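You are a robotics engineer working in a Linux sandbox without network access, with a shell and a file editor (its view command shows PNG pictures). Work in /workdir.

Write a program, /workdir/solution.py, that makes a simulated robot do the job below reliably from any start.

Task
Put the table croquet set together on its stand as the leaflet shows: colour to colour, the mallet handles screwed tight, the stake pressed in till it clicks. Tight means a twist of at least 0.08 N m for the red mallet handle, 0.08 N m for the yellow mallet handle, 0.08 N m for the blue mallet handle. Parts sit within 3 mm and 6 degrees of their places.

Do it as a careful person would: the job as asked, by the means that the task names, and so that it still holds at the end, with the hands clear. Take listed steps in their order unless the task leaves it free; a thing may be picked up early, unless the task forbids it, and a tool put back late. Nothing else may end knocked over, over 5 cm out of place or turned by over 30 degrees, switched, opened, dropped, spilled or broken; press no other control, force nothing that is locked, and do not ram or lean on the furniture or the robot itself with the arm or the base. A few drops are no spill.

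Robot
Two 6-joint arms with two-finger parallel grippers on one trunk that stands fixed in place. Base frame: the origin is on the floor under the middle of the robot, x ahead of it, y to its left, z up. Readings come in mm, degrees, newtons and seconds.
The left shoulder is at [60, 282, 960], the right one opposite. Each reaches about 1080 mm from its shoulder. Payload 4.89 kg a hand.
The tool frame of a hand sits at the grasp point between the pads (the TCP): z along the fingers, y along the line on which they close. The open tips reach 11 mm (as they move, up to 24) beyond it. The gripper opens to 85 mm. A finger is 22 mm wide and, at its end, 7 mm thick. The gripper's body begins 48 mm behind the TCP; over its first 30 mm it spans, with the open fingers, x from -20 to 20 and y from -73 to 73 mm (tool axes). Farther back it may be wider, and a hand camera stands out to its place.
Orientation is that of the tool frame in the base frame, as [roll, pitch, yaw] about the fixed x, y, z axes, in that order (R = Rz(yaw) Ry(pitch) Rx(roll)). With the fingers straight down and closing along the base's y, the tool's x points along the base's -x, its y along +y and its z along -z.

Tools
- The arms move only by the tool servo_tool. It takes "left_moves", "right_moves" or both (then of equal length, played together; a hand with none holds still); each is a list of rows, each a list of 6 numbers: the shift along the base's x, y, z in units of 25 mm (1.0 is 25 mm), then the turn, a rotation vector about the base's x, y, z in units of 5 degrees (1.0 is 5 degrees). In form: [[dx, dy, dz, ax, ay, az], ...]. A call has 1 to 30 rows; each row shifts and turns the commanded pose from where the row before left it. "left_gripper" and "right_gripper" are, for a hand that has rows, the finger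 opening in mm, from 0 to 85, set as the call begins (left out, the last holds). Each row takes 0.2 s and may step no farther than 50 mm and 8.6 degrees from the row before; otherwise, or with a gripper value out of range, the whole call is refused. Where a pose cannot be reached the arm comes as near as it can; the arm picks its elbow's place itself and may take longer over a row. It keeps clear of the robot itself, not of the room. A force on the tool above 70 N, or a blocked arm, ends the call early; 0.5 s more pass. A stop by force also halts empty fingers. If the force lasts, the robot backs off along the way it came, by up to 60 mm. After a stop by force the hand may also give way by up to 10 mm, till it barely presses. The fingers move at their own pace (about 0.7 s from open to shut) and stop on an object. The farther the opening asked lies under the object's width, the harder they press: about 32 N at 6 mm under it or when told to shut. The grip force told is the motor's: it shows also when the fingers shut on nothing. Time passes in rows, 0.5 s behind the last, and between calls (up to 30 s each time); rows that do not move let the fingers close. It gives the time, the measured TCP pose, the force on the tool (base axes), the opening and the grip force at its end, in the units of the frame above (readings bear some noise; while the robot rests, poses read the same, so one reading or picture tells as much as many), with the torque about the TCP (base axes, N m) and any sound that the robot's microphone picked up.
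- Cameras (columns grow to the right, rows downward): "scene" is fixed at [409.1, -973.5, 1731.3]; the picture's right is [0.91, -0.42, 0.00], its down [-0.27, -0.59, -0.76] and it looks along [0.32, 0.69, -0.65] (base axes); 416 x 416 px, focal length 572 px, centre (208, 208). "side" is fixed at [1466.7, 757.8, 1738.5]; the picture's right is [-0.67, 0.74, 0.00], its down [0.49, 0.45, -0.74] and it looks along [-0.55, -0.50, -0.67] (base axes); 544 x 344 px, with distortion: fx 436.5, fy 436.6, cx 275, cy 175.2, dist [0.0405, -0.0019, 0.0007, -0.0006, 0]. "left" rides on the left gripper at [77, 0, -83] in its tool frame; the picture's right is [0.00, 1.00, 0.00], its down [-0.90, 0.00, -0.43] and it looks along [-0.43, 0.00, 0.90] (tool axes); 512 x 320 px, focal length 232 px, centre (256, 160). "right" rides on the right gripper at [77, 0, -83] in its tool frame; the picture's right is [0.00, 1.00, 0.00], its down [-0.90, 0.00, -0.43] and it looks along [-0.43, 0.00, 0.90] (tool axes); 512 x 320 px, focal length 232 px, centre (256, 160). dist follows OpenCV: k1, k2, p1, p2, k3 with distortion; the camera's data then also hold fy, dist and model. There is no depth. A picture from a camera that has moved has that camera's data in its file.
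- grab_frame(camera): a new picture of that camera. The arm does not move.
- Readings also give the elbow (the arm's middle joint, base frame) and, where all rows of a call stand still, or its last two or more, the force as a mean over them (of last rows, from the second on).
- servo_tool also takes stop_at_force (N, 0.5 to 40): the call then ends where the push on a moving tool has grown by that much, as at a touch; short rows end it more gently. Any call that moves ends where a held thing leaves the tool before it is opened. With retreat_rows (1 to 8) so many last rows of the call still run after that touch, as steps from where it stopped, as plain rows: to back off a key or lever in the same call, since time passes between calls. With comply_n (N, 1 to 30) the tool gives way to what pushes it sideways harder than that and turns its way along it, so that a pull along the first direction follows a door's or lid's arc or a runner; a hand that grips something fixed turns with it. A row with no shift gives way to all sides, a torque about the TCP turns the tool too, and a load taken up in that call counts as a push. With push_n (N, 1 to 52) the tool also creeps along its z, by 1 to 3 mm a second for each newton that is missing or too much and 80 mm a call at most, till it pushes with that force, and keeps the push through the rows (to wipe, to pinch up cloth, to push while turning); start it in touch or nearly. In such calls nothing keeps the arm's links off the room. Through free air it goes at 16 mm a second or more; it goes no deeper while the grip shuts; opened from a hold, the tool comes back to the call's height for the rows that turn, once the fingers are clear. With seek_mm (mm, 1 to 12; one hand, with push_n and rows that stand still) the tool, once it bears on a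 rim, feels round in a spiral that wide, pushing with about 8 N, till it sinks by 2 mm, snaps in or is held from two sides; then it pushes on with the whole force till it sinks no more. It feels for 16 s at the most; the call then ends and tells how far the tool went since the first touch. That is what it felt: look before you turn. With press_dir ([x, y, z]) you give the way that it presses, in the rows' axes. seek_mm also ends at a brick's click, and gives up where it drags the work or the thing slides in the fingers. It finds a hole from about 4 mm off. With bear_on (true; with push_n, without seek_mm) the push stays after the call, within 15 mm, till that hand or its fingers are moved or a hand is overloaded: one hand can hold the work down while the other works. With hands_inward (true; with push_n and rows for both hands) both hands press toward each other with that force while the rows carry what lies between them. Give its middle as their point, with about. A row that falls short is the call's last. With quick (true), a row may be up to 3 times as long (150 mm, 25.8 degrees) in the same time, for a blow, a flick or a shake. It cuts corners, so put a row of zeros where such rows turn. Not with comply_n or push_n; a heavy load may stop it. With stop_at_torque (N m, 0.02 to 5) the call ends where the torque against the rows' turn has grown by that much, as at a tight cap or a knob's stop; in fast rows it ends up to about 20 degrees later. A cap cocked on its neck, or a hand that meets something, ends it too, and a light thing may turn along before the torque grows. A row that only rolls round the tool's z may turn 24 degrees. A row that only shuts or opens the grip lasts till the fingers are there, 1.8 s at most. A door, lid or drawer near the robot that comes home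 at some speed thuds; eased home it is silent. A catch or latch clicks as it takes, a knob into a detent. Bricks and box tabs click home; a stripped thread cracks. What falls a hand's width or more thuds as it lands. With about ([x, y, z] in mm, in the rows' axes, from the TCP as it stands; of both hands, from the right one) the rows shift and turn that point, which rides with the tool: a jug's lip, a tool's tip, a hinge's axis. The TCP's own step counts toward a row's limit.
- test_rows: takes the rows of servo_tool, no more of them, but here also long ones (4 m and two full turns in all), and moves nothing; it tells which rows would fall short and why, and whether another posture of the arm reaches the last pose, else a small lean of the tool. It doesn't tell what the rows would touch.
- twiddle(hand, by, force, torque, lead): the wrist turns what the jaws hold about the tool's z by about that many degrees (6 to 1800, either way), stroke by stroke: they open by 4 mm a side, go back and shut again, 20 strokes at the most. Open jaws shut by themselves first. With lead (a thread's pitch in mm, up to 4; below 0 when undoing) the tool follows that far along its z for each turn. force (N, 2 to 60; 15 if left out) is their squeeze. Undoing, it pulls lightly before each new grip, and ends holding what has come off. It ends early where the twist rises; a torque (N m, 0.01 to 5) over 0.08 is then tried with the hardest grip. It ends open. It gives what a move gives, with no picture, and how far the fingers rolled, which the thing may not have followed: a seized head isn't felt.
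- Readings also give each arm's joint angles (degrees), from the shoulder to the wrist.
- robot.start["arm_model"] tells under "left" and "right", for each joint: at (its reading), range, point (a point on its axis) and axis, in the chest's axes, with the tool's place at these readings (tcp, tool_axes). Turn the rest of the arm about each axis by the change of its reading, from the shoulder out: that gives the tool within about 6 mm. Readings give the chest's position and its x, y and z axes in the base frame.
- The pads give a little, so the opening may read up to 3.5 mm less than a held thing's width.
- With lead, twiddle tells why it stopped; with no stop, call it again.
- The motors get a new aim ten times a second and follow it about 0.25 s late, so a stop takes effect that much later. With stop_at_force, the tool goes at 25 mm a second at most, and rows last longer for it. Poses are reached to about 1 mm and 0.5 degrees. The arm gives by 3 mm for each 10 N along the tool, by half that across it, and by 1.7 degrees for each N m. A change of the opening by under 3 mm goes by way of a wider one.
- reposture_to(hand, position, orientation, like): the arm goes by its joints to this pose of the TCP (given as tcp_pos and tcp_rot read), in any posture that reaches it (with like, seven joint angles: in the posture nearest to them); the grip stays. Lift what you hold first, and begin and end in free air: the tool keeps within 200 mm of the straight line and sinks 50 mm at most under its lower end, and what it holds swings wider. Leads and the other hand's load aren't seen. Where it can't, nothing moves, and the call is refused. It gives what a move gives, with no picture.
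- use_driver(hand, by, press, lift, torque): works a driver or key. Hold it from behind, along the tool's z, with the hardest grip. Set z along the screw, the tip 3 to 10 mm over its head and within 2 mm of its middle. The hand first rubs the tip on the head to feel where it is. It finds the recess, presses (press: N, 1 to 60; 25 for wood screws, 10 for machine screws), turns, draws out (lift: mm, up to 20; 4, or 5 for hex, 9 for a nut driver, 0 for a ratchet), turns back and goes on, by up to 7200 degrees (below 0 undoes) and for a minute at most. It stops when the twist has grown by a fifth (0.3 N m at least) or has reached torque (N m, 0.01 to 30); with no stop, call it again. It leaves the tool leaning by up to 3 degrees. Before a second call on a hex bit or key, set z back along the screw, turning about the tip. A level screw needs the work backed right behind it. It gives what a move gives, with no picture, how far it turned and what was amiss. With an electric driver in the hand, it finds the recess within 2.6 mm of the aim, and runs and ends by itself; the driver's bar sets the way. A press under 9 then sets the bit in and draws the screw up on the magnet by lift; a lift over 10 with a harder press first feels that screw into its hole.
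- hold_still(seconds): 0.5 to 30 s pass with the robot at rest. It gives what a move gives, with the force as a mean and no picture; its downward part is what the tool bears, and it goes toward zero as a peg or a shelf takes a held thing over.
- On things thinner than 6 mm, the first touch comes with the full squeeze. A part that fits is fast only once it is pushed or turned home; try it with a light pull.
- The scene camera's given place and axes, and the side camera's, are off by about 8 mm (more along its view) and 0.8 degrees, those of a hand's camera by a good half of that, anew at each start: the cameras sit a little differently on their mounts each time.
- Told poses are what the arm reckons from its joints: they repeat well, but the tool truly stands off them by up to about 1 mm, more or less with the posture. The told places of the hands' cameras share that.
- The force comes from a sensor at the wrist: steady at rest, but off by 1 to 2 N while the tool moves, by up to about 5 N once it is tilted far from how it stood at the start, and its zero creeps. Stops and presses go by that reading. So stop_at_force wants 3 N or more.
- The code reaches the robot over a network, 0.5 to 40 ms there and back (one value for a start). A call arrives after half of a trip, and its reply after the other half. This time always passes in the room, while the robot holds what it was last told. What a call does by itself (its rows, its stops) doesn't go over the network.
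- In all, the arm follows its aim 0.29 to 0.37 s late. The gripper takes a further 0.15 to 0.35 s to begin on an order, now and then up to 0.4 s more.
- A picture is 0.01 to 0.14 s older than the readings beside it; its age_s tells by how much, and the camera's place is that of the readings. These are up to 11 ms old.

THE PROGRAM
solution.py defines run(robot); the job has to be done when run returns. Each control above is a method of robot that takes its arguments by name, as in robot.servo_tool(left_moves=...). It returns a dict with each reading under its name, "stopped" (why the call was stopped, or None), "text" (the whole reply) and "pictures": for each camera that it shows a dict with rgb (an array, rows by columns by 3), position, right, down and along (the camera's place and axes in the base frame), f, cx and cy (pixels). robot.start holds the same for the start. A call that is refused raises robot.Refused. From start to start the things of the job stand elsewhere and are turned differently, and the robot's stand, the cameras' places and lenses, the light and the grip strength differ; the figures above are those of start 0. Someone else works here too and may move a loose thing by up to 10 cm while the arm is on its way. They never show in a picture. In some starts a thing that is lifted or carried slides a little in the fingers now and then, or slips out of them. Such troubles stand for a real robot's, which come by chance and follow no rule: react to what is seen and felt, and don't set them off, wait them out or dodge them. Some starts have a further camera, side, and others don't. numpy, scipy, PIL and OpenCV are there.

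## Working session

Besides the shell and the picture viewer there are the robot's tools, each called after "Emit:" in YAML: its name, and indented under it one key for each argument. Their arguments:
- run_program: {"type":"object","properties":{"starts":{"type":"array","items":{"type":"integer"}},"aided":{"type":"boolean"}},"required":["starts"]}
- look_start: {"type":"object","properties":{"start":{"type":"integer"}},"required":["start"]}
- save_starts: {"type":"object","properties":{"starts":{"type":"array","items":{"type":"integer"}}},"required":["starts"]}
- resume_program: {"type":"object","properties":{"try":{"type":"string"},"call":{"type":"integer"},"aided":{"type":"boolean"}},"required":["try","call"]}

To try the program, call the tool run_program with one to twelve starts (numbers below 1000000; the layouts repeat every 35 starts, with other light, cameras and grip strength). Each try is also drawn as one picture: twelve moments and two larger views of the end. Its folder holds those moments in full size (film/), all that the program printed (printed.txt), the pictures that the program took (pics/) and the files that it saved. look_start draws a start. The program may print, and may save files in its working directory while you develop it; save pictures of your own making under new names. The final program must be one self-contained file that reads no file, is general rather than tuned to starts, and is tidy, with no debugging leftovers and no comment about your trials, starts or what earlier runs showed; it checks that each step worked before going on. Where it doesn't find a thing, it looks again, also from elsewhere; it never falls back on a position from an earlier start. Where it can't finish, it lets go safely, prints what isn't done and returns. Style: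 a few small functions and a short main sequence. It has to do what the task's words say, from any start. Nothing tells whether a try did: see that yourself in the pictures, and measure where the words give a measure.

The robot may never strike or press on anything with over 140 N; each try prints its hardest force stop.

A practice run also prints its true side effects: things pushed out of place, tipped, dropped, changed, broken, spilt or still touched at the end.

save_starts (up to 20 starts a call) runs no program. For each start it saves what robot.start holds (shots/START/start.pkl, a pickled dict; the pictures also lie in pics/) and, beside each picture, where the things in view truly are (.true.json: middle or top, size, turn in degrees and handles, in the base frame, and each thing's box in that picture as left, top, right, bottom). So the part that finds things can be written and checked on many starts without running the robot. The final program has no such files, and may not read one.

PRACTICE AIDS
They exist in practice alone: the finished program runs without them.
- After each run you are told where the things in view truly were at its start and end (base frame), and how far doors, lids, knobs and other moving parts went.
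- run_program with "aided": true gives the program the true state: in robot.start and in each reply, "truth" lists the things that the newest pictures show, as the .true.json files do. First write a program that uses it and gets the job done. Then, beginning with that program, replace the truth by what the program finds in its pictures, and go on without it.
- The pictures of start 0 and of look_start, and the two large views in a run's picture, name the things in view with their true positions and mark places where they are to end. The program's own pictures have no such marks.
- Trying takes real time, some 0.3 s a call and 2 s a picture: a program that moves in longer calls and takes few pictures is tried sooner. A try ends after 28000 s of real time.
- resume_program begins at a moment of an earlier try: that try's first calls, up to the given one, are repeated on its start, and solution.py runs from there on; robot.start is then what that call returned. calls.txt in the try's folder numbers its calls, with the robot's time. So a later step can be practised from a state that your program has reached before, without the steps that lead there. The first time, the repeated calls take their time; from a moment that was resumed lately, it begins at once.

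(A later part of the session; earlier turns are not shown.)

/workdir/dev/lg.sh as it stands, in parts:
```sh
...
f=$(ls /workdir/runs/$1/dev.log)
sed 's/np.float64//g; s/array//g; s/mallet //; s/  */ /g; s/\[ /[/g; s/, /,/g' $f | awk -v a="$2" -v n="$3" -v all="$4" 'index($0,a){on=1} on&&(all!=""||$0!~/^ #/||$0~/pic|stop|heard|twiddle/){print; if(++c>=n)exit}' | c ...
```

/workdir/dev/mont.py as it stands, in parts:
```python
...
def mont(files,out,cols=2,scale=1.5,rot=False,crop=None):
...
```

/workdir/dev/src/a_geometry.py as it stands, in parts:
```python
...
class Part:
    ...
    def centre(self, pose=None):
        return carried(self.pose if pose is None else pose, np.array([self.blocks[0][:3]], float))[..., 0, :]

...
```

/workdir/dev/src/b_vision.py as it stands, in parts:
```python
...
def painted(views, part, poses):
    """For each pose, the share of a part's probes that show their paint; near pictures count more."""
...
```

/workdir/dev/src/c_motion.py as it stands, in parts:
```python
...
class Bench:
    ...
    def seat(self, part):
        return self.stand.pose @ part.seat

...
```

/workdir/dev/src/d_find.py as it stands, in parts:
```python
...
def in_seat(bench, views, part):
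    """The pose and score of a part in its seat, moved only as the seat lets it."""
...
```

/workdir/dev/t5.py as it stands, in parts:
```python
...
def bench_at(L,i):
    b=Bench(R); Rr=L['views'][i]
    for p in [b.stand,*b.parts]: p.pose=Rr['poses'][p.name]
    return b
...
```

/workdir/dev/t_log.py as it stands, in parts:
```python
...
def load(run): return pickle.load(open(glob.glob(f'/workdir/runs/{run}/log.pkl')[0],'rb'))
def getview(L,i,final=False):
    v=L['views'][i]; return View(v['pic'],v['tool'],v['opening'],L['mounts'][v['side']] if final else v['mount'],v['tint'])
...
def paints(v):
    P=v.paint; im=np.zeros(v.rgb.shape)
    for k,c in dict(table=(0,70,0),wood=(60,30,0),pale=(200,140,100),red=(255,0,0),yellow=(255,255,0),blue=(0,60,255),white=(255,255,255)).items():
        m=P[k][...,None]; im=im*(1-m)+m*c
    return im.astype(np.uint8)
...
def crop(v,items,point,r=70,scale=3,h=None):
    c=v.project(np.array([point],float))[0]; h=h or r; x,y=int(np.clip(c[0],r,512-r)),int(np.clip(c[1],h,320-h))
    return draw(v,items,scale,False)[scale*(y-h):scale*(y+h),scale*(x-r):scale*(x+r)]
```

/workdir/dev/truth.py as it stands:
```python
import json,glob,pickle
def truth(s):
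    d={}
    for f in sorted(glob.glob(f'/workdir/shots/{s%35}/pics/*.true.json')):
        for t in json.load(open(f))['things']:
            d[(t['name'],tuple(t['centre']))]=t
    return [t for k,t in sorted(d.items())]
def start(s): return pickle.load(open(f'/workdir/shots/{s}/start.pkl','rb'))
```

Emit:
run_program:
  starts: [105,108,119,128]
  aided: true

```text
start 105: the program ran to its end; ended at 1083 s after 466 calls; force stops 0; side effects: none; picture: runs/022_start105/film.png
truly, at the start (base frame, mm): croquet stand middle [824.0, -45.0, 758.0], turned 130.0 degrees; red mallet head middle [769.0, 160.0, 753.0], turned 22.0 degrees; red croquet ball middle [1014.0, 269.0, 756.0], turned 105.0 degrees; yellow mallet head middle [884.0, 404.0, 761.0], turned -156.0 degrees; yellow croquet ball middle [1022.0, 144.0, 756.0], turned 107.0 degrees; blue mallet head middle [688.0, 221.0, 761.0], turned 56.0 degrees; blue croquet ball middle [703.0, 411.0, 764.0], turned 45.0 degrees; wire hoop middle [727.0, -282.0, 782.0], turned -90.0 degrees; wire hoop middle [802.0, -282.0, 782.0], turned -90.0 degrees; wire hoop middle [727.0, -392.0, 782.0], turned -90.0 degrees; wire hoop middle [802.0, -392.0, 782.0], turned -90.0 degrees; red mallet handle middle [913.0, -368.0, 849.0], turned -90.0 degrees; yellow mallet handle middle [914.0, -248.0, 849.0], turned -90.0 degrees; blue mallet handle middle [913.0, -308.0, 849.0], turned -90.0 degrees; striped stake middle [913.0, -428.0, 803.0], turned -90.0 degrees; croquet parts board middle [823.0, -337.0, 751.0], turned -90.0 degrees
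truly, at the end (base frame, mm): croquet stand middle [744.0, -63.0, 758.0], turned 79.0 degrees; red mallet head middle [678.0, -138.0, 773.0], turned -100.0 degrees; red croquet ball middle [732.0, -150.0, 778.0], turned 61.0 degrees; yellow mallet head middle [696.0, -53.0, 773.0], turned 79.0 degrees; yellow croquet ball middle [750.0, -64.0, 778.0], turned 96.0 degrees; blue mallet head middle [713.0, 33.0, 773.0], turned -101.0 degrees; blue croquet ball middle [768.0, 22.0, 778.0], turned 3.0 degrees; wire hoop middle [822.0, 29.0, 794.0], turned 79.0 degrees; wire hoop middle [783.0, -178.0, 794.0], turned -101.0 degrees; wire hoop middle [792.0, -120.0, 794.0], turned -102.0 degrees; wire hoop middle [810.0, -29.0, 794.0], turned -102.0 degrees; red mallet handle middle [678.0, -138.0, 875.0], turned -78.0 degrees; yellow mallet handle middle [696.0, -53.0, 875.0], turned -63.0 degrees; blue mallet handle middle [713.0, 33.0, 875.0], turned -68.0 degrees; striped stake middle [801.0, -74.0, 816.0], turned -58.0 degrees; croquet parts board middle [823.0, -337.0, 751.0], turned -90.0 degrees
truly, parts that move: toaster cancel button slides from 0 (shut) to 2 (open) mm: -0 at the start, -0 to -0 on the way, -0 at the end; toaster lever slides from 0 (shut) to 76 (open) mm: -0 at the start, -0 to -0 on the way, -0 at the end
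red mallet head: the fingers did not close on it
hoop 4: it still leans
Not done: ['hoop 1']

start 108: the program ran to its end; ended at 835 s after 341 calls; force stops 0; side effects: none; picture: runs/022_start108/film.png
truly, at the start (base frame, mm): croquet stand middle [773.0, -136.0, 758.0], turned 15.0 degrees; red mallet head middle [845.0, 354.0, 761.0], turned 17.0 degrees; red croquet ball middle [697.0, 16.0, 756.0], turned 106.0 degrees; yellow mallet head middle [603.0, 201.0, 757.0], turned 74.0 degrees; yellow croquet ball middle [787.0, 160.0, 764.0], turned 106.0 degrees; blue mallet head middle [838.0, 51.0, 753.0], turned -29.0 degrees; blue croquet ball middle [861.0, 233.0, 764.0], turned 36.0 degrees; wire hoop middle [679.0, -335.0, 782.0], turned -90.0 degrees; wire hoop middle [754.0, -335.0, 782.0], turned -90.0 degrees; wire hoop middle [679.0, -445.0, 782.0], turned -90.0 degrees; wire hoop middle [754.0, -445.0, 782.0], turned -90.0 degrees; red mallet handle middle [865.0, -420.0, 849.0], turned -90.0 degrees; yellow mallet handle middle [865.0, -300.0, 849.0], turned -90.0 degrees; blue mallet handle middle [865.0, -360.0, 849.0], turned -90.0 degrees; striped stake middle [865.0, -480.0, 803.0], turned -90.0 degrees; croquet parts board middle [775.0, 270.0, 746.0], turned -90.0 degrees
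truly, at the end (base frame, mm): croquet stand middle [744.0, -90.0, 758.0], turned 41.0 degrees; red mallet head middle [645.0, -112.0, 773.0], turned 43.0 degrees; red croquet ball middle [682.0, -153.0, 778.0], turned 116.0 degrees; yellow mallet head middle [711.0, -53.0, 773.0], turned 42.0 degrees; yellow croquet ball middle [748.0, -95.0, 778.0], turned 89.0 degrees; blue mallet head middle [777.0, 5.0, 773.0], turned -137.0 degrees; blue croquet ball middle [814.0, -37.0, 778.0], turned 18.0 degrees; wire hoop middle [748.0, -165.0, 794.0], turned -138.0 degrees; wire hoop middle [704.0, -204.0, 794.0], turned 41.0 degrees; wire hoop middle [861.0, -64.0, 794.0], turned 41.0 degrees; wire hoop middle [818.0, -102.0, 794.0], turned -139.0 degrees; red mallet handle middle [645.0, -112.0, 875.0], turned -66.0 degrees; yellow mallet handle middle [711.0, -53.0, 875.0], turned -55.0 degrees; blue mallet handle middle [777.0, 5.0, 875.0], turned -65.0 degrees; striped stake middle [783.0, -134.0, 816.0], turned -64.0 degrees; toaster cancel button middle [720.0, 635.0, 778.0], slid to -0.0 (shut 0.0, open 2.0)
truly, parts that move: toaster lever slides from 0 (shut) to 76 (open) mm: -0 at the start, -0 to -0 on the way, -0 at the end; toaster cancel button slides from 0 (shut) to 2 (open) mm: -0 at the start, -0 to -0 on the way, -0 at the end
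hoop 1: it does not sit in its place
Not done: []

start 119: the program ran to its end; ended at 516 s after 275 calls; force stops 0; side effects: none; picture: runs/022_start119/film.png
truly, at the start (base frame, mm): croquet stand middle [829.0, 168.0, 758.0], turned 111.0 degrees; red mallet head middle [756.0, 428.0, 761.0], turned 42.0 degrees; red croquet ball middle [895.0, 369.0, 764.0], turned 81.0 degrees; yellow mallet head middle [709.0, 564.0, 761.0], turned 10.0 degrees; yellow croquet ball middle [666.0, 57.0, 756.0], turned -121.0 degrees; blue mallet head middle [662.0, 496.0, 761.0], turned -28.0 degrees; blue croquet ball middle [960.0, 488.0, 764.0], turned -95.0 degrees; wire hoop middle [730.0, -128.0, 782.0], turned -93.0 degrees; wire hoop middle [805.0, -132.0, 782.0], turned -93.0 degrees; wire hoop middle [724.0, -238.0, 782.0], turned -93.0 degrees; wire hoop middle [798.0, -242.0, 782.0], turned -93.0 degrees; red mallet handle middle [911.0, -224.0, 849.0], turned -93.0 degrees; yellow mallet handle middle [918.0, -104.0, 849.0], turned -93.0 degrees; blue mallet handle middle [915.0, -164.0, 849.0], turned -93.0 degrees; striped stake middle [908.0, -284.0, 803.0], turned -93.0 degrees; croquet parts board middle [815.0, 468.0, 746.0], turned -89.0 degrees
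truly, at the end (base frame, mm): croquet stand middle [829.0, 168.0, 758.0], turned 111.0 degrees; red mallet head middle [814.0, 69.0, 773.0], turned -69.0 degrees; red croquet ball middle [866.0, 88.0, 778.0], turned 74.0 degrees; yellow mallet head middle [782.0, 150.0, 773.0], turned -69.0 degrees; yellow croquet ball middle [834.0, 170.0, 778.0], turned -100.0 degrees; blue mallet head middle [750.0, 232.0, 773.0], turned -69.0 degrees; blue croquet ball middle [803.0, 252.0, 778.0], turned -137.0 degrees; wire hoop middle [730.0, -128.0, 782.0], turned -93.0 degrees; wire hoop middle [805.0, -132.0, 782.0], turned -93.0 degrees; wire hoop middle [724.0, -238.0, 782.0], turned -93.0 degrees; wire hoop middle [798.0, -242.0, 782.0], turned -93.0 degrees; red mallet handle middle [911.0, -224.0, 849.0], turned -93.0 degrees; yellow mallet handle middle [918.0, -104.0, 849.0], turned -93.0 degrees; blue mallet handle middle [915.0, -164.0, 849.0], turned -93.0 degrees; striped stake middle [908.0, -284.0, 803.0], turned -93.0 degrees; croquet parts board middle [815.0, 468.0, 746.0], turned -89.0 degrees
red mallet head: the fingers did not close on it
red mallet handle: the fingers did not close on it
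red mallet handle: the fingers did not close on it
red mallet handle: the fingers did not close on it
ABORT the fingers did not close on it
n_path>.Trouble: the fingers did not close on it

During handling of the above exception, another exception occurred:

Traceback (most recent call last):
  File "solution.py", line 1151, in run
    try: main(Spy(robot))
         ~~~~^^^^^^^^^^^^
  File "solution.py", line 1108, in run
    persist(bench, part)
    ~~~~~~~^^^^^^^^^^^^^
  File "solution.py", line 1088, in persist
    return install(bench, part)
  File "solution.py", line 1200, in g
    if len(_fails) >= _MAXFAIL: print('ABORT', e); raise _Abort()
                                                   ^^^^^^^^^^^^^^
<run_path>._Abort

start 128: the program ran to its end; ended at 386 s after 214 calls; force stops 0; side effects: none; picture: runs/022_start128/film.png
truly, at the start (base frame, mm): croquet stand middle [763.0, 85.0, 758.0], turned -23.0 degrees; red mallet head middle [909.0, 259.0, 761.0], turned -154.0 degrees; red croquet ball middle [627.0, 397.0, 764.0], turned -175.0 degrees; yellow mallet head middle [607.0, 272.0, 757.0], turned 81.0 degrees; yellow croquet ball middle [858.0, 385.0, 764.0], turned 177.0 degrees; blue mallet head middle [679.0, 520.0, 753.0], turned -3.0 degrees; blue croquet ball middle [794.0, 271.0, 764.0], turned -12.0 degrees; wire hoop middle [675.0, -225.0, 782.0], turned -96.0 degrees; wire hoop middle [749.0, -233.0, 782.0], turned -96.0 degrees; wire hoop middle [664.0, -335.0, 782.0], turned -96.0 degrees; wire hoop middle [739.0, -342.0, 782.0], turned -96.0 degrees; red mallet handle middle [852.0, -328.0, 849.0], turned -96.0 degrees; yellow mallet handle middle [863.0, -209.0, 849.0], turned -96.0 degrees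; blue mallet handle middle [858.0, -268.0, 849.0], turned -96.0 degrees; striped stake middle [846.0, -388.0, 803.0], turned -96.0 degrees; croquet parts board middle [775.0, 370.0, 746.0], turned -90.0 degrees
truly, at the end (base frame, mm): croquet stand middle [763.0, 85.0, 758.0], turned -22.0 degrees; red mallet head middle [700.0, 166.0, 773.0], turned 158.0 degrees; red croquet ball middle [679.0, 114.0, 778.0], turned 162.0 degrees; yellow mallet head middle [782.0, 131.0, 773.0], turned -22.0 degrees; yellow croquet ball middle [760.0, 80.0, 778.0], turned 155.0 degrees; blue mallet head middle [863.0, 98.0, 773.0], turned -22.0 degrees; blue croquet ball middle [842.0, 46.0, 778.0], turned -34.0 degrees; wire hoop middle [675.0, -225.0, 782.0], turned -96.0 degrees; wire hoop middle [749.0, -233.0, 782.0], turned -96.0 degrees; wire hoop middle [664.0, -335.0, 782.0], turned -96.0 degrees; wire hoop middle [739.0, -342.0, 782.0], turned -96.0 degrees; red mallet handle middle [852.0, -328.0, 849.0], turned -96.0 degrees; yellow mallet handle middle [863.0, -209.0, 849.0], turned -96.0 degrees; blue mallet handle middle [858.0, -268.0, 849.0], turned -96.0 degrees; striped stake middle [846.0, -388.0, 803.0], turned -96.0 degrees; croquet parts board middle [775.0, 370.0, 746.0], turned -90.0 degrees
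red mallet head: the pictures of the stand disagree
red mallet head: the pictures of the stand disagree
yellow mallet head: no grip both takes and places it
red mallet handle: the fingers did not close on it
ABORT the fingers did not close on it
n_path>.Trouble: the fingers did not close on it

During handling of the above exception, another exception occurred:

Traceback (most recent call last):
  File "solution.py", line 1151, in run
    try: main(Spy(robot))
         ~~~~^^^^^^^^^^^^
  File "solution.py", line 1108, in run
    persist(bench, part)
    ~~~~~~~^^^^^^^^^^^^^
  File "solution.py", line 1088, in persist
    return install(bench, part)
  File "solution.py", line 1200, in g
    if len(_fails) >= _MAXFAIL: print('ABORT', e); raise _Abort()
                                                   ^^^^^^^^^^^^^^
<run_path>._Abort
```

```bash
cd /workdir/dev; for r in 105 108 119 128; do echo "## $r"; grep -n "FAILED\|TROUBLE\|real time\|slides\|calibrate\|thud" /workdir/runs/022_start$r/dev.log | cut -c1-220; done
```

```text
## 105
22:calibrate left [1.4 5.8 6.2] [0.32, 0.02, 0.05] 
28:calibrate right [ 3.7 -5.6 -1. ] [0.1, -0.37, -0.19] 
88:slides 235 [(array([-75.,   0.,   0.]), array([  0.,   0., -45.]))] 
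114:FAILED the fingers did not close on it
429:slides 47 [(array([15., 15.,  0.]), array([  0.,   0., -18.]))] 
597:slides 42 [(array([-15., -30.,   0.]), array([0., 0., 9.]))] 
667:FAILED it still leans
740:real time 1168 cpu 66
## 108
22:calibrate left [1.1 2.5 4.1] [-0.34, 0.02, -0.22] 
28:calibrate right [-1.5  3.1  4.1] [0.19, -0.14, 0.16] 
126:slides 89 [(array([-30.,  45.,   0.]), array([ 0.,  0., 27.]))] 
380:FAILED it does not sit in its place
552:real time 852 cpu 37
## 119
22:calibrate left [ 1.6 -2.5  7.6] [-0.1, 0.44, -0.13] 
28:calibrate right [ 1.2 -3.7 -0.9] [-0.09, -0.04, 0.26] 
84:FAILED the fingers did not close on it
286:slides 352 [(array([-105.,  -75.,    0.]), array([  0.,   0., -18.]))] 
296:FAILED the fingers did not close on it
345:slides 345 [(array([-105.,  -75.,    0.]), array([  0.,   0., -18.]))] 
355:FAILED the fingers did not close on it
404:slides 347 [(array([-105.,  -75.,    0.]), array([  0.,   0., -18.]))] 
414:FAILED the fingers did not close on it
463:slides 345 [(array([-105.,  -75.,    0.]), array([  0.,   0., -18.]))] 
473:FAILED the fingers did not close on it
504:real time 549 cpu 75
## 128
22:calibrate TROUBLE the pictures of the stand disagree []
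23:FAILED the pictures of the stand disagree
43:calibrate TROUBLE the pictures of the stand disagree []
44:FAILED the pictures of the stand disagree
64:calibrate left [-4.6  1.3 11.9] [-0.78, -0.06, 0.24] 
70:calibrate right [-7.3 -2.4  9.5] [0.04, -0.07, 0.05] 
111:plan TROUBLE no grip both takes and places it []
112:FAILED no grip both takes and places it
291:slides 238 [(array([ -15., -150.,    0.]), array([ 0.,  0., 18.]))] 
301:FAILED the fingers did not close on it
350:slides 324 [(array([ -30., -150.,    0.]), array([ 0.,  0., 18.]))] 
360:FAILED the fingers did not close on it
391:real time 397 cpu 44
```

View /workdir/runs/022_start108/film.png

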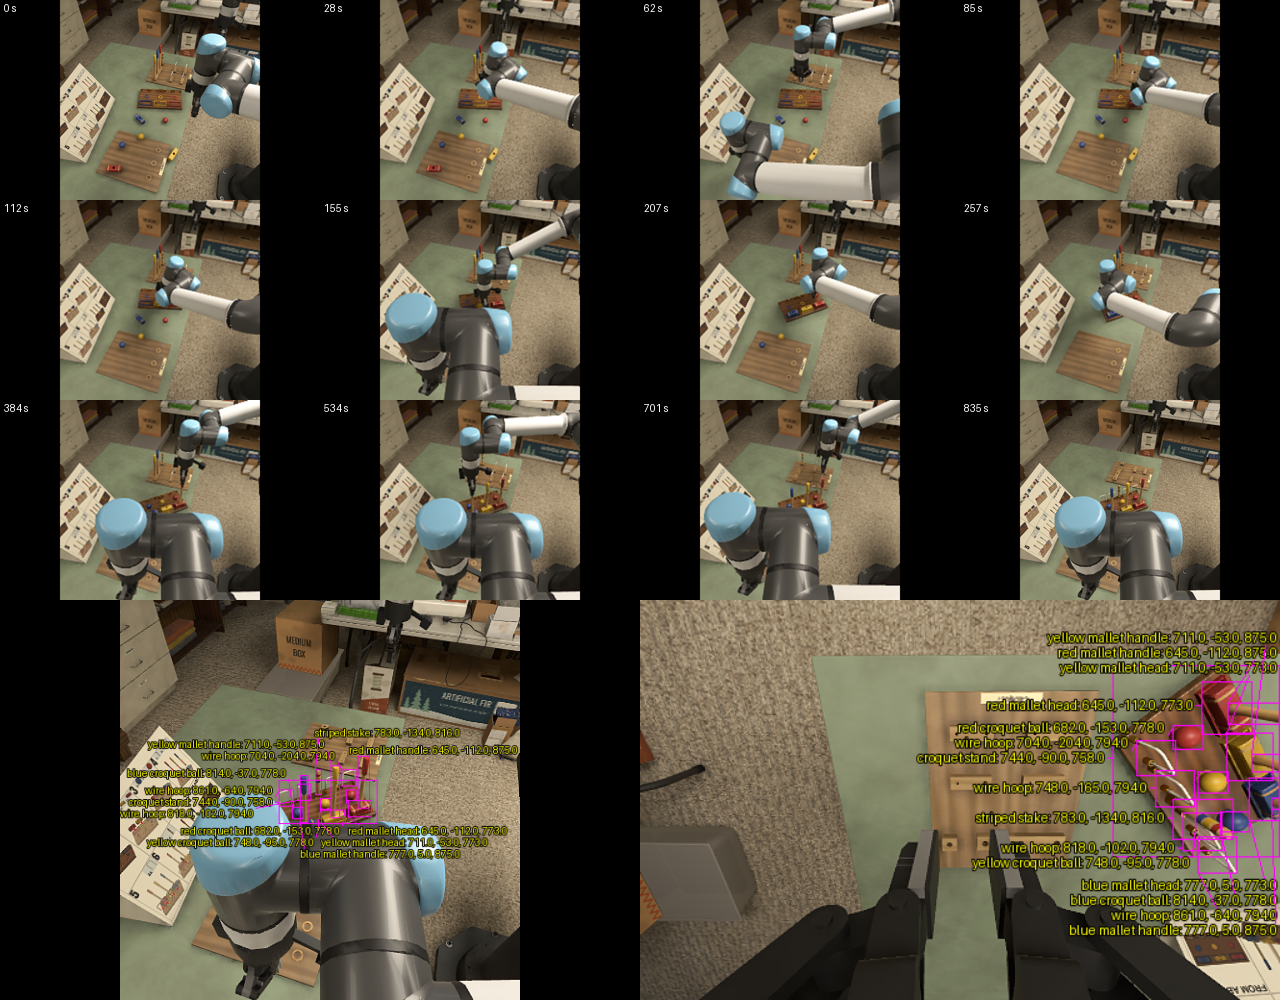

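```bash
cd /workdir/dev; f() { sed -n "$2p" /workdir/runs/022_start$1/dev.log | sed 's/np.float64//g; s/array//g; s/mallet //; s/  */ /g; s/\[ /[/g; s/, /,/g' | cut -c1-190; echo; }; f 105 88,114; f 119 72,84; f 119 286,296; f 128 291,301
```

```text
slides 235 [(([-75.,0.,0.]),([0.,0.,-45.]))] 
plan stand right hold [-0. 50. 45.] z [0.0,0.0,-1.0] w 35.6 o 53.6 
 #48 t112 Rmoves=20 Rgripper=53.6 -> [786.7,-75.5,854.6] [-180,0,-50] F [-0.2,-0.5,0.5] o 53.6
 #49 pic 22 right
see stand [0.77] at [823. -45. 758.] err [-0.6 0. 0. ] dyaw 0.1 
 #50 t114 Rmoves=3 -> [785.1,-77.2,825.3] [-180,0,-50] F [-0.2,-0.3,0.4] o 53.6
 #51 t116 Rmoves=4 stop_at_force=6 -> [784.9,-77.5,784.8] [-180,0,-50] F [0.0,-0.3,0.2] o 53.6
 #52 t118 Rmoves=1 Rgripper=0.0 -> [785.3,-77.3,785.0] [-180,0,-50] F [0.1,0.3,0.3] o 35.5
 #53 t119 Rmoves=6 stop_at_force=25 -> [761.3,-68.9,785.0] [-180,0,-60] F [0.3,-0.6,0.6] o 35.5
 #54 t121 Rmoves=5 stop_at_force=25 -> [739.9,-60.4,785.0] [-180,0,-72] F [-0.7,0.3,0.6] o 35.5
 #55 t123 Rmoves=5 stop_at_force=25 -> [718.1,-50.0,784.6] [-180,0,-83] F [3.4,1.4,-0.3] o 35.5
 #56 t125 Rmoves=5 stop_at_force=25 -> [699.0,-40.6,784.6] [-180,0,-94] F [0.8,-0.3,0.6] o 35.5
 #57 t126 Rmoves=1 Rgripper=47.6 -> [699.1,-41.3,785.6] [-180,0,-95] F [0.5,-0.2,0.2] o 48.5
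 #58 t128 Rmoves=5 -> [699.2,-41.2,855.0] [-180,0,-95] F [0.0,0.1,-0.6] o 48.5
 #59 pic 23 right
see stand [0.85] at [748. -45. 758.] err [-0.9 -0.5 -0.4] dyaw -0.1 
plan red head left hold [-0. 0. 24.] z [0.0,0.0,-1.0] w 26 o 44 
 #60 t133 Rmoves=22 -> [659.7,-458.9,1091.0] [180,0,180] F [0.1,0.2,-0.1] o 48.1
 #61 t138 Lmoves=19 Lgripper=44.0 -> [768.1,159.9,847.2] [-180,0,-157] F [0.6,0.2,0.6] o 44.1
 #62 pic 24 left
see red head [0.74] at [769. 160. 752.] err [0.4 -0. -1.4] tilt 0.0/0 dyaw 0.5 
 #63 t139 Lmoves=3 -> [768.8,160.3,815.5] [180,0,-157] F [0.1,0.0,0.7] o 44.1
 #64 t142 Lmoves=3 stop_at_force=6 -> [769.5,159.5,776.1] [180,0,-157] F [0.1,0.1,0.5] o 44.1
 #65 t144 Lmoves=1 Lgripper=0.0 -> [769.5,159.5,776.2] [180,0,-158] F [0.1,-0.1,0.4] o 0.0
 #66 t145 Lmoves=1 Lgripper=44.0 -> [769.5,159.5,776.2] [180,0,-158] F [0.1,-0.4,0.6] o 43.5
 #67 t147 Lmoves=5 -> [770.1,159.6,845.8] [180,0,-158] F [0.2,-0.1,0.1] o 44.1
FAILED the fingers did not close on it

search stand [0.71,0.5,0.38,0.19,0.18,0.12] [828. 168. 750.] tilt 0 
search hoop 4 [0.64,0.26,0.44,0.25,0.18,0.0] [728. -126. 782.] tilt 0 
===== install red head real 102
plan red head left hold [-0. 0. 24.] z [0.0,0.0,-1.0] w 26 o 44 
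 #49 t106 Lmoves=11 Lgripper=44.0 -> [755.2,427.6,854.3] [180,0,-139] F [0.2,-0.6,0.2] o 44.4
 #50 pic 22 left
see red head [0.65] at [755. 428. 760.] err [-0.8 -0.3 -1.3] tilt 0.0/0 dyaw -0.4 
 #51 t107 Lmoves=3 -> [755.6,427.8,823.8] [180,0,-139] F [0.0,0.2,0.2] o 44.4
 #52 t110 Lmoves=4 stop_at_force=6 -> [755.3,427.8,783.7] [180,0,-138] F [0.2,-0.5,0.5] o 44.4
 #53 t111 Lmoves=1 Lgripper=0.0 -> [755.4,428.0,783.7] [-180,0,-138] F [0.3,-0.2,0.4] o 0.0
 #54 t113 Lmoves=1 Lgripper=44.0 -> [755.4,428.0,783.7] [-180,0,-138] F [0.5,-0.2,0.6] o 44.4
 #55 t114 Lmoves=5 -> [754.7,429.1,853.6] [-180,0,-138] F [-0.1,-0.5,-0.2] o 44.4
FAILED the fingers did not close on it

slides 352 [(([-105.,-75.,0.]),([0.,0.,-18.]))] 
plan stand left hold [0. 50. 50.] z [-0.0,0.0,-1.0] w 35.6 o 43.6 
 #173 t313 Lmoves=18 Lgripper=43.6 -> [781.2,149.3,859.5] [-180,0,111] F [0.4,-0.1,-0.7] o 43.3
 #174 pic 59 left
see stand [0.85] at [828. 168. 758.] err [-0.7 0.5 0. ] dyaw -0.0 
 #175 t314 Lmoves=3 -> [782.0,151.1,829.8] [-180,0,111] F [0.2,-0.7,0.1] o 43.3
 #176 t316 Lmoves=3 stop_at_force=6 -> [781.2,150.8,790.4] [180,0,111] F [0.0,-0.3,0.0] o 43.3
 #177 t318 Lmoves=1 Lgripper=0.0 -> [781.4,150.8,793.2] [180,0,111] F [-1.5,-0.1,6.4] o 25.9
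 #178 t319 Lmoves=1 Lgripper=43.6 -> [781.4,150.8,793.2] [180,0,111] F [0.1,-0.3,-0.5] o 43.3
 #179 t321 Lmoves=5 -> [781.2,150.8,859.7] [-180,0,111] F [-0.8,-0.8,-0.4] o 43.3
FAILED the fingers did not close on it

slides 238 [(([-15.,-150.,0.]),([0.,0.,18.]))] 
plan stand left hold [-0. 50. 50.] z [0.0,0.0,-1.0] w 35.6 o 43.6 
 #176 t313 Lmoves=19 Lgripper=43.6 -> [782.4,132.7,859.9] [-180,0,157] F [0.3,1.8,-0.4] o 43.8
 #177 pic 62 left
see stand [0.8] at [761. 86. 758.] err [-1.9 0.9 0. ] dyaw 0.4 
 #178 t314 Lmoves=3 -> [780.3,131.9,830.2] [180,0,157] F [0.5,1.3,0.0] o 43.8
 #179 t316 Lmoves=4 stop_at_force=6 -> [780.5,132.0,790.0] [180,0,157] F [0.8,0.9,-0.1] o 43.8
 #180 t318 Lmoves=1 Lgripper=0.0 -> [780.7,131.8,793.5] [-180,0,158] F [-0.3,1.3,5.6] o 25.9
 #181 t320 Lmoves=1 Lgripper=43.6 -> [780.7,131.8,793.6] [180,0,158] F [0.5,1.5,-0.7] o 43.8
 #182 t322 Lmoves=5 -> [780.5,131.8,859.8] [180,0,158] F [0.4,1.4,-0.4] o 43.8
FAILED the fingers did not close on it
```

```bash
cd /workdir/dev; cat > f.sh <<'EOF'
#!/bin/bash
# f.sh run range [quiet]
sed -n "$2p" /workdir/runs/$1/dev.log | sed 's/np.float64//g; s/array//g; s/mallet //; s/  */ /g; s/\[ /[/g; s/, /,/g; s/stop_at_force/sf/; s/moves=//; s/gripper=/g/' | awk -v q="$3" 'q==""||$0!~/^ #/||$0~/pic|stop|heard|twiddle/' | cut -c1-${W:-170}; echo
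EOF
chmod +x f.sh; grep -n "search red mallet head" /workdir/runs/022_start1{05,19}/dev.log | cut -c1-200; ./f.sh 022_start105 590,740 q
```

```text
/workdir/runs/022_start105/dev.log:29:search red mallet head [0.66, 0.41, 0.23, 0.24, 0.3, 0.24] [769. 160. 753.] tilt 0 
/workdir/runs/022_start105/dev.log:74:search red mallet head [0.68, 0.4, 0.25, 0.32, 0.2, 0.21] [769. 160. 753.] tilt 0 
/workdir/runs/022_start105/dev.log:132:search red mallet head [0.67, 0.38, 0.34, 0.18, 0.0, 0.0] [704. 142. 753.] tilt 0 
/workdir/runs/022_start119/dev.log:29:search red mallet head [0.18, 0.64, 0.18, 0.32, 0.25, 0.61] [755. 428. 760.] tilt 0 
/workdir/runs/022_start119/dev.log:101:search red mallet head [0.24, 0.29, 0.62, 0.3, 0.6, 0.27] [840. 438. 759.] tilt 0 
 #372 pic 110 right
 #374 pic 111 right
search stand [0.61,0.18,0.3,0.11,0.14,0.39] [758. -29. 750.] tilt 0 
search stand [0.56,0.29,0.12,0.19,0.56,0.15] [756. -30. 750.] tilt 0 
search hoop 4 [0.0,0.05,0.45,0.0,0.17,0.13] [724. -281. 782.] tilt 0 
search stake [0.0,0.0,0.7,0.04,0.0,0.0] [911. -428. 803.] tilt 0 
slides 42 [(([-15.,-30.,0.]),([0.,0.,9.]))] 
plan stand right hold [-101. 50. 46.5] z [0.5,0.0,-0.87] w 35.6 o 43.6 
 #376 pic 112 right
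see stand [0.67] at [758. -27. 758.] err [0.1 3.1 0. ] dyaw -0.0 
 #386 pic 113 right
see stand [0.63] at [744. -62. 758.] err [-0.5 1.4 -0.4] dyaw -0.6 
plan hoop 4 right hold [0. 0. 79.] z [-0.0,-0.0,-1.0] w 45 o 63 
 #388 pic 114 right
see hoop 4 [0.67] at [725. -282. 782.] err [-2.1 0.4 0. ] tilt 0.0/2 dyaw 0.0 
 #395 pic 115 right
see_load [0.38] at [819. 30. 839.] err [1. 0.8 1.2] tilt 0.9/3 dyaw -0.4 hold [-0.5 -1.3 79. ] 
see stand [0.75] at [742. -63. 758.] err [-1.9 0.3 -0.4] dyaw -0.4 
 #397 pic 116 right
see_load [0.52] at [818. 29. 817.] err [-1.2 1.2 2. ] tilt 4.5/2 dyaw -1.5 hold [-0.7 0.3 77.7] 
see stand [0.74] at [742. -63. 758.] err [-2.1 -0. -0.4] dyaw -0.6 
 #402 pic 117 right
see stand [0.76] at [743. -63. 758.] err [-1.3 0. -0.4] dyaw -0.5 
in_seat hoop 4 [0.64] [0.4 -0. -0. ] lean 5.1 at [818. 30. 793.] err [-1.4 0.5 -0.5] tilt 5.1/6 dyaw -0.6 
 #405 pic 118 right
see stand [0.79] at [743. -63. 758.] err [-1.4 0.3 -0.4] dyaw -0.5 
in_seat hoop 4 [0.74] [-0. 0. -0.] lean 4.7 at [818. 29. 793.] err [-1.5 0.2 -0.5] tilt 4.7/6 dyaw -0.4 
 #410 pic 119 right
see stand [0.85] at [742. -63. 758.] err [-1.6 0.3 -0.4] dyaw -0.6 
in_seat hoop 4 [0.76] [-0. 0. -0.] lean 4.9 at [817. 29. 793.] err [-1.6 0.1 -0.5] tilt 4.9/6 dyaw -0.5 
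 #415 pic 120 right
see stand [0.74] at [742. -63. 758.] err [-1.6 0.3 -0.4] dyaw -0.6 
in_seat hoop 4 [0.71] [-0. 0.1 -0. ] lean 4.8 at [817. 29. 793.] err [-1.6 0.1 -0.5] tilt 4.8/6 dyaw -0.6 
 #420 pic 121 right
see stand [0.8] at [742. -63. 758.] err [-1.7 0.2 -0.4] dyaw -0.6 
in_seat hoop 4 [0.77] [-0. 0. -0.] lean 5.0 at [817. 29. 793.] err [-1.7 -0. -0.5] tilt 5.0/6 dyaw -0.6 
FAILED it still leans
===== survey real 1080
 #427 pic 122 left
 #429 pic 123 left
 #431 pic 124 left
 #434 pic 125 right
 #436 pic 126 right
 #438 pic 127 right
search stand [0.54,0.42,0.22,0.13,0.14,0.18] [744. -62. 750.] tilt 0 
search stand [0.56,0.16,0.39,0.18,0.14,0.15] [743. -63. 750.] tilt 0 
search stake [0.03,0.64,0.0,0.0,0.03,0.06] [911. -428. 803.] tilt 0 
===== install hoop 4 real 1109
 #440 pic 128 left
see stand [0.77] at [744. -63. 758.] err [-0.4 -0. 0. ] dyaw -0.5 
in_seat hoop 4 [0.64] [-0.1 -0.1 0. ] lean 5.2 at [819. 29. 794.] err [-0.5 -0.2 -0.1] tilt 5.2/6 dyaw -0.5 
 #445 pic 129 left
see stand [0.79] at [744. -63. 758.] err [-0.2 0.1 0. ] dyaw -0.4 
in_seat hoop 4 [0.86] [0. -0.2 -0. ] lean -1.5 at [823. 28. 794.] err [-0.5 -0.7 -0. ] tilt 1.5/1 dyaw -0.4 
===== install stake real 1125
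plan stake right hold [-0. 0. 98.] z [0.0,-0.0,-1.0] w 14 o 32 
 #447 pic 130 right
see stake [0.68] at [912. -427. 803.] err [-0.7 0.8 0. ] tilt 0.1/0 
 #454 pic 131 right
see_load [0.75] at [800. -75. 861.] err [-1. 0.3 0.4] tilt 0.1/0 hold [-0.5 -0.3 97.7] 
see stand [0.85] at [743. -62. 758.] err [-1.2 0.8 0. ] dyaw -0.8 
 #457 pic 132 right
see_load [0.71] at [799. -74. 838.] err [-0.9 0.7 0. ] tilt 0.1/0 hold [-0.3 -0.3 97.8] 
see stand [0.88] at [743. -62. 758.] err [-1.2 0.6 0. ] dyaw -0.8 
 #458 t1066 R8 sf=20 -> [800.1,-74.2,860.2] [180,0,-162] F [-1.8,-0.4,7.2] o 14.1 heard: snap
 #461 pic 133 right
see stand [0.86] at [743. -62. 758.] err [-1.4 0.7 0. ] dyaw -0.7 
in_seat stake [0.66] [0.2 -0.2 0.1] lean -0.1 at [800. -74. 816.] err [-1.3 0.1 0.1] tilt 0.1/0 
 #463 pic 134 right
 #465 pic 135 right
see stand [0.81] at [743. -62. 758.] err [-1.2 0.8 0. ] dyaw -0.5 
in_seat red ball [0.84] [-0.3 -0.2 -0. ] lean 0.0 at [731. -150. 778.] err [-0.8 0.1 -0. ] 
in_seat yellow ball [0.75] [-0.1 -0.1 -0.1] lean 0.0 at [749. -63. 778.] err [-1.3 0.5 -0.1] 
in_seat blue ball [0.82] [0. 0. -0.1] lean 0.0 at [766. 23. 778.] err [-1.8 0.9 -0.1] 
in_seat red handle [0.66] [-0.1 0. -8.8] lean -0.0 at [676. -138. 875.] err [-1.7 -0.4 0.2] tilt 0.1/0 
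in_seat yellow handle [0.76] [0.1 -0.2 -8.9] lean -0.1 at [694. -52. 875.] err [-1.8 0.7 0.1] tilt 0.1/0 
in_seat blue handle [0.62] [-0.2 -0.2 -8.9] lean -0.2 at [712. 33. 875.] err [-1.2 0.4 0.1] tilt 0.3/0 
in_seat hoop 1 [0.11] [-0.1 0. 0. ] lean -5.3 at [782. -177. 794.] err [-1.2 0.7 -0.1] tilt 5.3/6 dyaw -0.5 
in_seat hoop 2 [0.66] [-0.1 -0.1 -0. ] lean -0.7 at [791. -120. 794.] err [-1.3 -0. -0. ] tilt 0.7/0 dyaw 0.5 
in_seat hoop 3 [0.6] [-0.3 0. -0. ] lean -0.5 at [809. -28. 794.] err [-0.8 0.9 -0. ] tilt 0.5/0 dyaw 0.5 
in_seat hoop 4 [0.7] [-0.1 -0. -0. ] lean -0.5 at [821. 29. 794.] err [-1.1 -0.1 -0. ] tilt 0.5/0 dyaw -0.5 
in_seat stake [0.6] [-0.2 -0.1 -0.1] lean -0.1 at [800. -74. 816.] err [-1.2 -0. -0.1] tilt 0.1/0 
real time 1168 cpu 66
```

```bash
cd /workdir/dev; grep -n "in_seat hoop\|install hoop" /workdir/runs/022_start10{5,8}/dev.log | sed 's/.*dev.log://; s/  */ /g' | cut -c1-150; W=120 ./f.sh 022_start105 640,660;  W=120 ./f.sh 022_start105 685,697
```

```text
405:===== install hoop 1 real 715
473:in_seat hoop 1 [0.78] [-0.1 0. -0. ] lean 3.1 at [ 774. -147. 794.] err [-1.2 1. 0.2] tilt 3.2/4 dyaw 0.1 
478:in_seat hoop 1 [0.74] [-0.1 0.2 -0. ] lean 3.3 at [ 774. -147. 794.] err [-1.2 1.2 0.2] tilt 3.4/4 dyaw 0.3 
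485:in_seat hoop 1 [0.75] [ 0. -0. -0.] lean -1.5 at [ 777. -148. 794.] err [-1.1 0.4 0.2] tilt 1.4/1 dyaw 0.3 
486:===== install hoop 2 real 824
509:in_seat hoop 2 [0.73] [-0.1 -0. -0. ] lean 4.4 at [792. -92. 794.] err [-1.5 0.7 0.1] tilt 4.5/6 dyaw 0.0 
514:in_seat hoop 2 [0.7] [-0. 0. 0.] lean 4.9 at [792. -93. 794.] err [-1.7 -0. 0.1] tilt 5.0/6 dyaw 0.0 
521:in_seat hoop 2 [0.75] [-0. 0.1 -0. ] lean 5.0 at [792. -93. 794.] err [-1.8 -0. 0.1] tilt 5.1/6 dyaw -0.0 
528:in_seat hoop 2 [0.89] [ 0.1 -0.1 0. ] lean 0.2 at [795. -94. 794.] err [-1.8 0.2 0.3] tilt 0.3/0 dyaw -0.1 
529:===== install hoop 3 real 873
554:in_seat hoop 3 [0.8] [-0.2 0. -0. ] lean 1.0 at [826. -5. 794.] err [-1.8 -0.2 0.3] tilt 1.1/1 dyaw -0.0 
559:in_seat hoop 3 [0.87] [-0. 0.1 -0. ] lean 1.1 at [827. -5. 794.] err [-1.4 -0.3 0.3] tilt 1.2/1 dyaw -0.1 
579:===== install hoop 4 real 938
636:in_seat hoop 4 [0.64] [ 0.4 -0. -0. ] lean 5.1 at [818. 30. 793.] err [-1.4 0.5 -0.5] tilt 5.1/6 dyaw -0.6 
641:in_seat hoop 4 [0.74] [-0. 0. -0.] lean 4.7 at [818. 29. 793.] err [-1.5 0.2 -0.5] tilt 4.7/6 dyaw -0.4 
648:in_seat hoop 4 [0.76] [-0. 0. -0.] lean 4.9 at [817. 29. 793.] err [-1.6 0.1 -0.5] tilt 4.9/6 dyaw -0.5 
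655:in_seat hoop 4 [0.71] [-0. 0.1 -0. ] lean 4.8 at [817. 29. 793.] err [-1.6 0.1 -0.5] tilt 4.8/6 dyaw -0.6 
662:in_seat hoop 4 [0.77] [-0. 0. -0.] lean 5.0 at [817. 29. 793.] err [-1.7 -0. -0.5] tilt 5.0/6 dyaw -0.6 
686:===== install hoop 4 real 1109
690:in_seat hoop 4 [0.64] [-0.1 -0.1 0. ] lean 5.2 at [819. 29. 794.] err [-0.5 -0.2 -0.1] tilt 5.2/6 dyaw -0.5 
697:in_seat hoop 4 [0.86] [ 0. -0.2 -0. ] lean -1.5 at [823. 28. 794.] err [-0.5 -0.7 -0. ] tilt 1.5/1 dyaw -0.4 
734:in_seat hoop 1 [0.11] [-0.1 0. 0. ] lean -5.3 at [ 782. -177. 794.] err [-1.2 0.7 -0.1] tilt 5.3/6 dyaw -0.5 
735:in_seat hoop 2 [0.66] [-0.1 -0.1 -0. ] lean -0.7 at [ 791. -120. 794.] err [-1.3 -0. -0. ] tilt 0.7/0 dyaw 0.5 
736:in_seat hoop 3 [0.6] [-0.3 0. -0. ] lean -0.5 at [809. -28. 794.] err [-0.8 0.9 -0. ] tilt 0.5/0 dyaw 0.5 
737:in_seat hoop 4 [0.7] [-0.1 -0. -0. ] lean -0.5 at [821. 29. 794.] err [-1.1 -0.1 -0. ] tilt 0.5/0 dyaw -0.5 
354:===== install hoop 1 real 627
379:in_seat hoop 1 [0.27] [-0.1 0. -0. ] lean 1.2 at [ 704. -204. 794.] err [ 1.3 -0.8 -0.1] tilt 1.0/1 dyaw 0.5 
398:in_seat hoop 1 [0.53] [-0.2 0.1 -0.1] lean 0.7 at [ 703. -204. 794.] err [ 0.2 -1.4 -0.2] tilt 0.7/1 dyaw 0.0 
403:===== install hoop 1 real 685
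407:in_seat hoop 1 [0.86] [-0. 0.2 -0. ] lean 1.0 at [ 704. -204. 794.] err [ 1.3 -1. -0. ] tilt 1.0/1 dyaw 0.3 
408:===== install hoop 2 real 691
433:in_seat hoop 2 [0.78] [ 0. -0. 0.] lean -2.0 at [ 748. -167. 794.] err [ 0.2 -2. 0. ] tilt 2.0/1 dyaw -0.8 
438:in_seat hoop 2 [0.9] [ 0. -0.1 0. ] lean -1.1 at [ 748. -167. 794.] err [ 0.2 -2.1 0. ] tilt 1.1/1 dyaw -0.7 
439:===== install hoop 3 real 723
466:in_seat hoop 3 [0.76] [0.4 0. 0. ] lean -1.9 at [ 818. -104. 794.] err [-0.1 -1.5 0. ] tilt 1.9/1 dyaw -0.2 
471:in_seat hoop 3 [0.86] [0.1 0. 0. ] lean -0.7 at [ 819. -105. 794.] err [ 0.8 -1.7 0. ] tilt 0.7/1 dyaw 0.3 
472:===== install hoop 4 real 762
497:in_seat hoop 4 [0.47] [ 0.1 -0.1 -0. ] lean -4.0 at [863. -67. 794.] err [ 0.8 -1.2 -0.1] tilt 4.0/4 dyaw 0.5 
502:in_seat hoop 4 [0.86] [0. 0.1 0. ] lean -4.0 at [864. -67. 794.] err [ 1.5 -1.4 -0.1] tilt 4.0/4 dyaw 0.3 
509:in_seat hoop 4 [0.9] [0. 0.1 0. ] lean -0.1 at [862. -66. 794.] err [ 1. -2.4 0. ] tilt 0.1/1 dyaw 0.2 
545:in_seat hoop 1 [0.4] [-0.1 0. 0.1] lean 0.3 at [ 704. -205. 794.] err [ 0.5 -1.1 0.1] tilt 0.3/0 dyaw 0.4 
546:in_seat hoop 2 [0.7] [-0.2 0. 0. ] lean 0.3 at [ 748. -167. 794.] err [-0.1 -1.8 0. ] tilt 0.3/0 dyaw -0.5 
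547:in_seat hoop 3 [0.74] [-0. 0. 0.] lean 0.2 at [ 819. -104. 794.] err [ 0.5 -2.4 0. ] tilt 0.2/0 dyaw 0.4 
548:in_seat hoop 4 [0.63] [-0.1 0. 0. ] lean 0.6 at [862. -66. 794.] err [ 0.8 -1.9 0. ] tilt 0.6/0 dyaw 0.5 
see stand [0.79] at [743. -63. 758.] err [-1.4 0.3 -0.4] dyaw -0.5 
in_seat hoop 4 [0.74] [-0. 0. -0.] lean 4.7 at [818. 29. 793.] err [-1.5 0.2 -0.5] tilt 4.7/6 dyaw -0.4 
 #406 t968 R5 sf=4 -> [820.4,28.3,843.5] [-180,0,-102] F [0.0,-0.1,-0.2] o 23.6
 #407 t970 R7 -> [831.9,26.6,843.8] [-180,0,-102] F [-0.6,-0.5,-0.1] o 23.6
 #408 t971 R2 -> [820.4,29.1,843.4] [-180,0,-102] F [0.1,0.2,0.2] o 23.6
 #409 t973 R5 -> [820.1,28.0,913.8] [-180,0,-102] F [-0.2,0.2,-0.5] o 23.6
 #410 pic 119 right
see stand [0.85] at [742. -63. 758.] err [-1.6 0.3 -0.4] dyaw -0.6 
in_seat hoop 4 [0.76] [-0. 0. -0.] lean 4.9 at [817. 29. 793.] err [-1.6 0.1 -0.5] tilt 4.9/6 dyaw -0.5 
 #411 t977 R5 sf=4 -> [819.9,28.2,843.3] [180,0,-101] F [-0.1,0.3,-0.2] o 23.6
 #412 t979 R8 -> [832.0,26.9,843.5] [180,0,-102] F [-0.8,0.1,0.0] o 23.6
 #413 t980 R2 -> [820.1,27.9,843.5] [-180,0,-102] F [-0.1,0.1,0.0] o 23.6
 #414 t982 R5 -> [820.1,28.5,914.0] [180,0,-101] F [0.0,-0.4,-0.8] o 23.6
 #415 pic 120 right
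see stand [0.74] at [742. -63. 758.] err [-1.6 0.3 -0.4] dyaw -0.6 
in_seat hoop 4 [0.71] [-0. 0.1 -0. ] lean 4.8 at [817. 29. 793.] err [-1.6 0.1 -0.5] tilt 4.8/6 dyaw -0.6 
 #416 t986 R5 sf=4 -> [820.3,28.6,842.6] [180,0,-102] F [-0.3,-0.1,-0.2] o 23.6
 #417 t988 R8 -> [832.0,26.3,843.8] [180,0,-102] F [-0.5,0.0,-0.3] o 23.6
 #418 t989 R2 -> [821.1,28.3,843.3] [-180,0,-102] F [0.1,-0.2,-0.2] o 23.6
 #419 t990 R5 -> [819.5,28.6,913.7] [-180,0,-102] F [-0.4,0.3,-0.9] o 23.6
 #420 pic 121 right

search stake [0.03,0.64,0.0,0.0,0.03,0.06] [911. -428. 803.] tilt 0 
===== install hoop 4 real 1109
 #439 t1032 L22 Lg24.0 -> [820.0,28.0,913.9] [-180,0,78] F [1.3,-0.3,0.6] o 23.9
 #440 pic 128 left
see stand [0.77] at [744. -63. 758.] err [-0.4 -0. 0. ] dyaw -0.5 
in_seat hoop 4 [0.64] [-0.1 -0.1 0. ] lean 5.2 at [819. 29. 794.] err [-0.5 -0.2 -0.1] tilt 5.2/6 dyaw -0.5 
 #441 t1036 L5 sf=4 -> [821.9,28.7,843.2] [180,0,78] F [1.7,-0.7,0.9] o 23.9
 #442 t1038 L7 -> [833.3,25.4,843.9] [180,0,78] F [1.3,0.0,0.5] o 23.9
 #443 t1039 L2 -> [821.8,29.0,844.6] [180,0,78] F [1.7,-0.8,0.4] o 23.9
 #444 t1041 L5 -> [821.6,27.6,914.5] [-180,0,79] F [1.2,-0.5,0.1] o 23.9
 #445 pic 129 left
see stand [0.79] at [744. -63. 758.] err [-0.2 0.1 0. ] dyaw -0.4 
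in_seat hoop 4 [0.86] [0. -0.2 -0. ] lean -1.5 at [823. 28. 794.] err [-0.5 -0.7 -0. ] tilt 1.5/1 dyaw -0.4 
```

```bash
cd /workdir/dev; grep -n -B3 "in_seat hoop 1 \[0.27" /workdir/runs/022_start108/dev.log | grep pic; cat > v1.py <<'EOF'
from t5 import *
ims=[]
for run,i in [('022_start105',134),('022_start105',135),('022_start108',int(sys.argv[1]))]:
    L=load(run); v=getview(L,i); b=bench_at(L,i); p=b.parts[9]; c=p.centre(b.seat(p))
    pose,sc=in_seat(b,[v],p); print(sc,painted([v],p,pose[None]))
    ims.append(crop(v,[],c,55,4)); r=v.rgb; v.rgb=paints(v).astype(np.float32); ims.append(crop(v,[(p,pose)],c,55,4))
mont(ims[::2]+ims[1::2],'/tmp/a.png',3,1)
EOF
python3 v1.py $(grep -B3 "in_seat hoop 1 \[0.27" /workdir/runs/022_start108/dev.log | grep pic | awk '{print $3}')
```

```text
377-   #237 pic 64 right
0.20555625422696447 [0.6]
0.0 [0.]
0.2769414948746197 [0.6]
```

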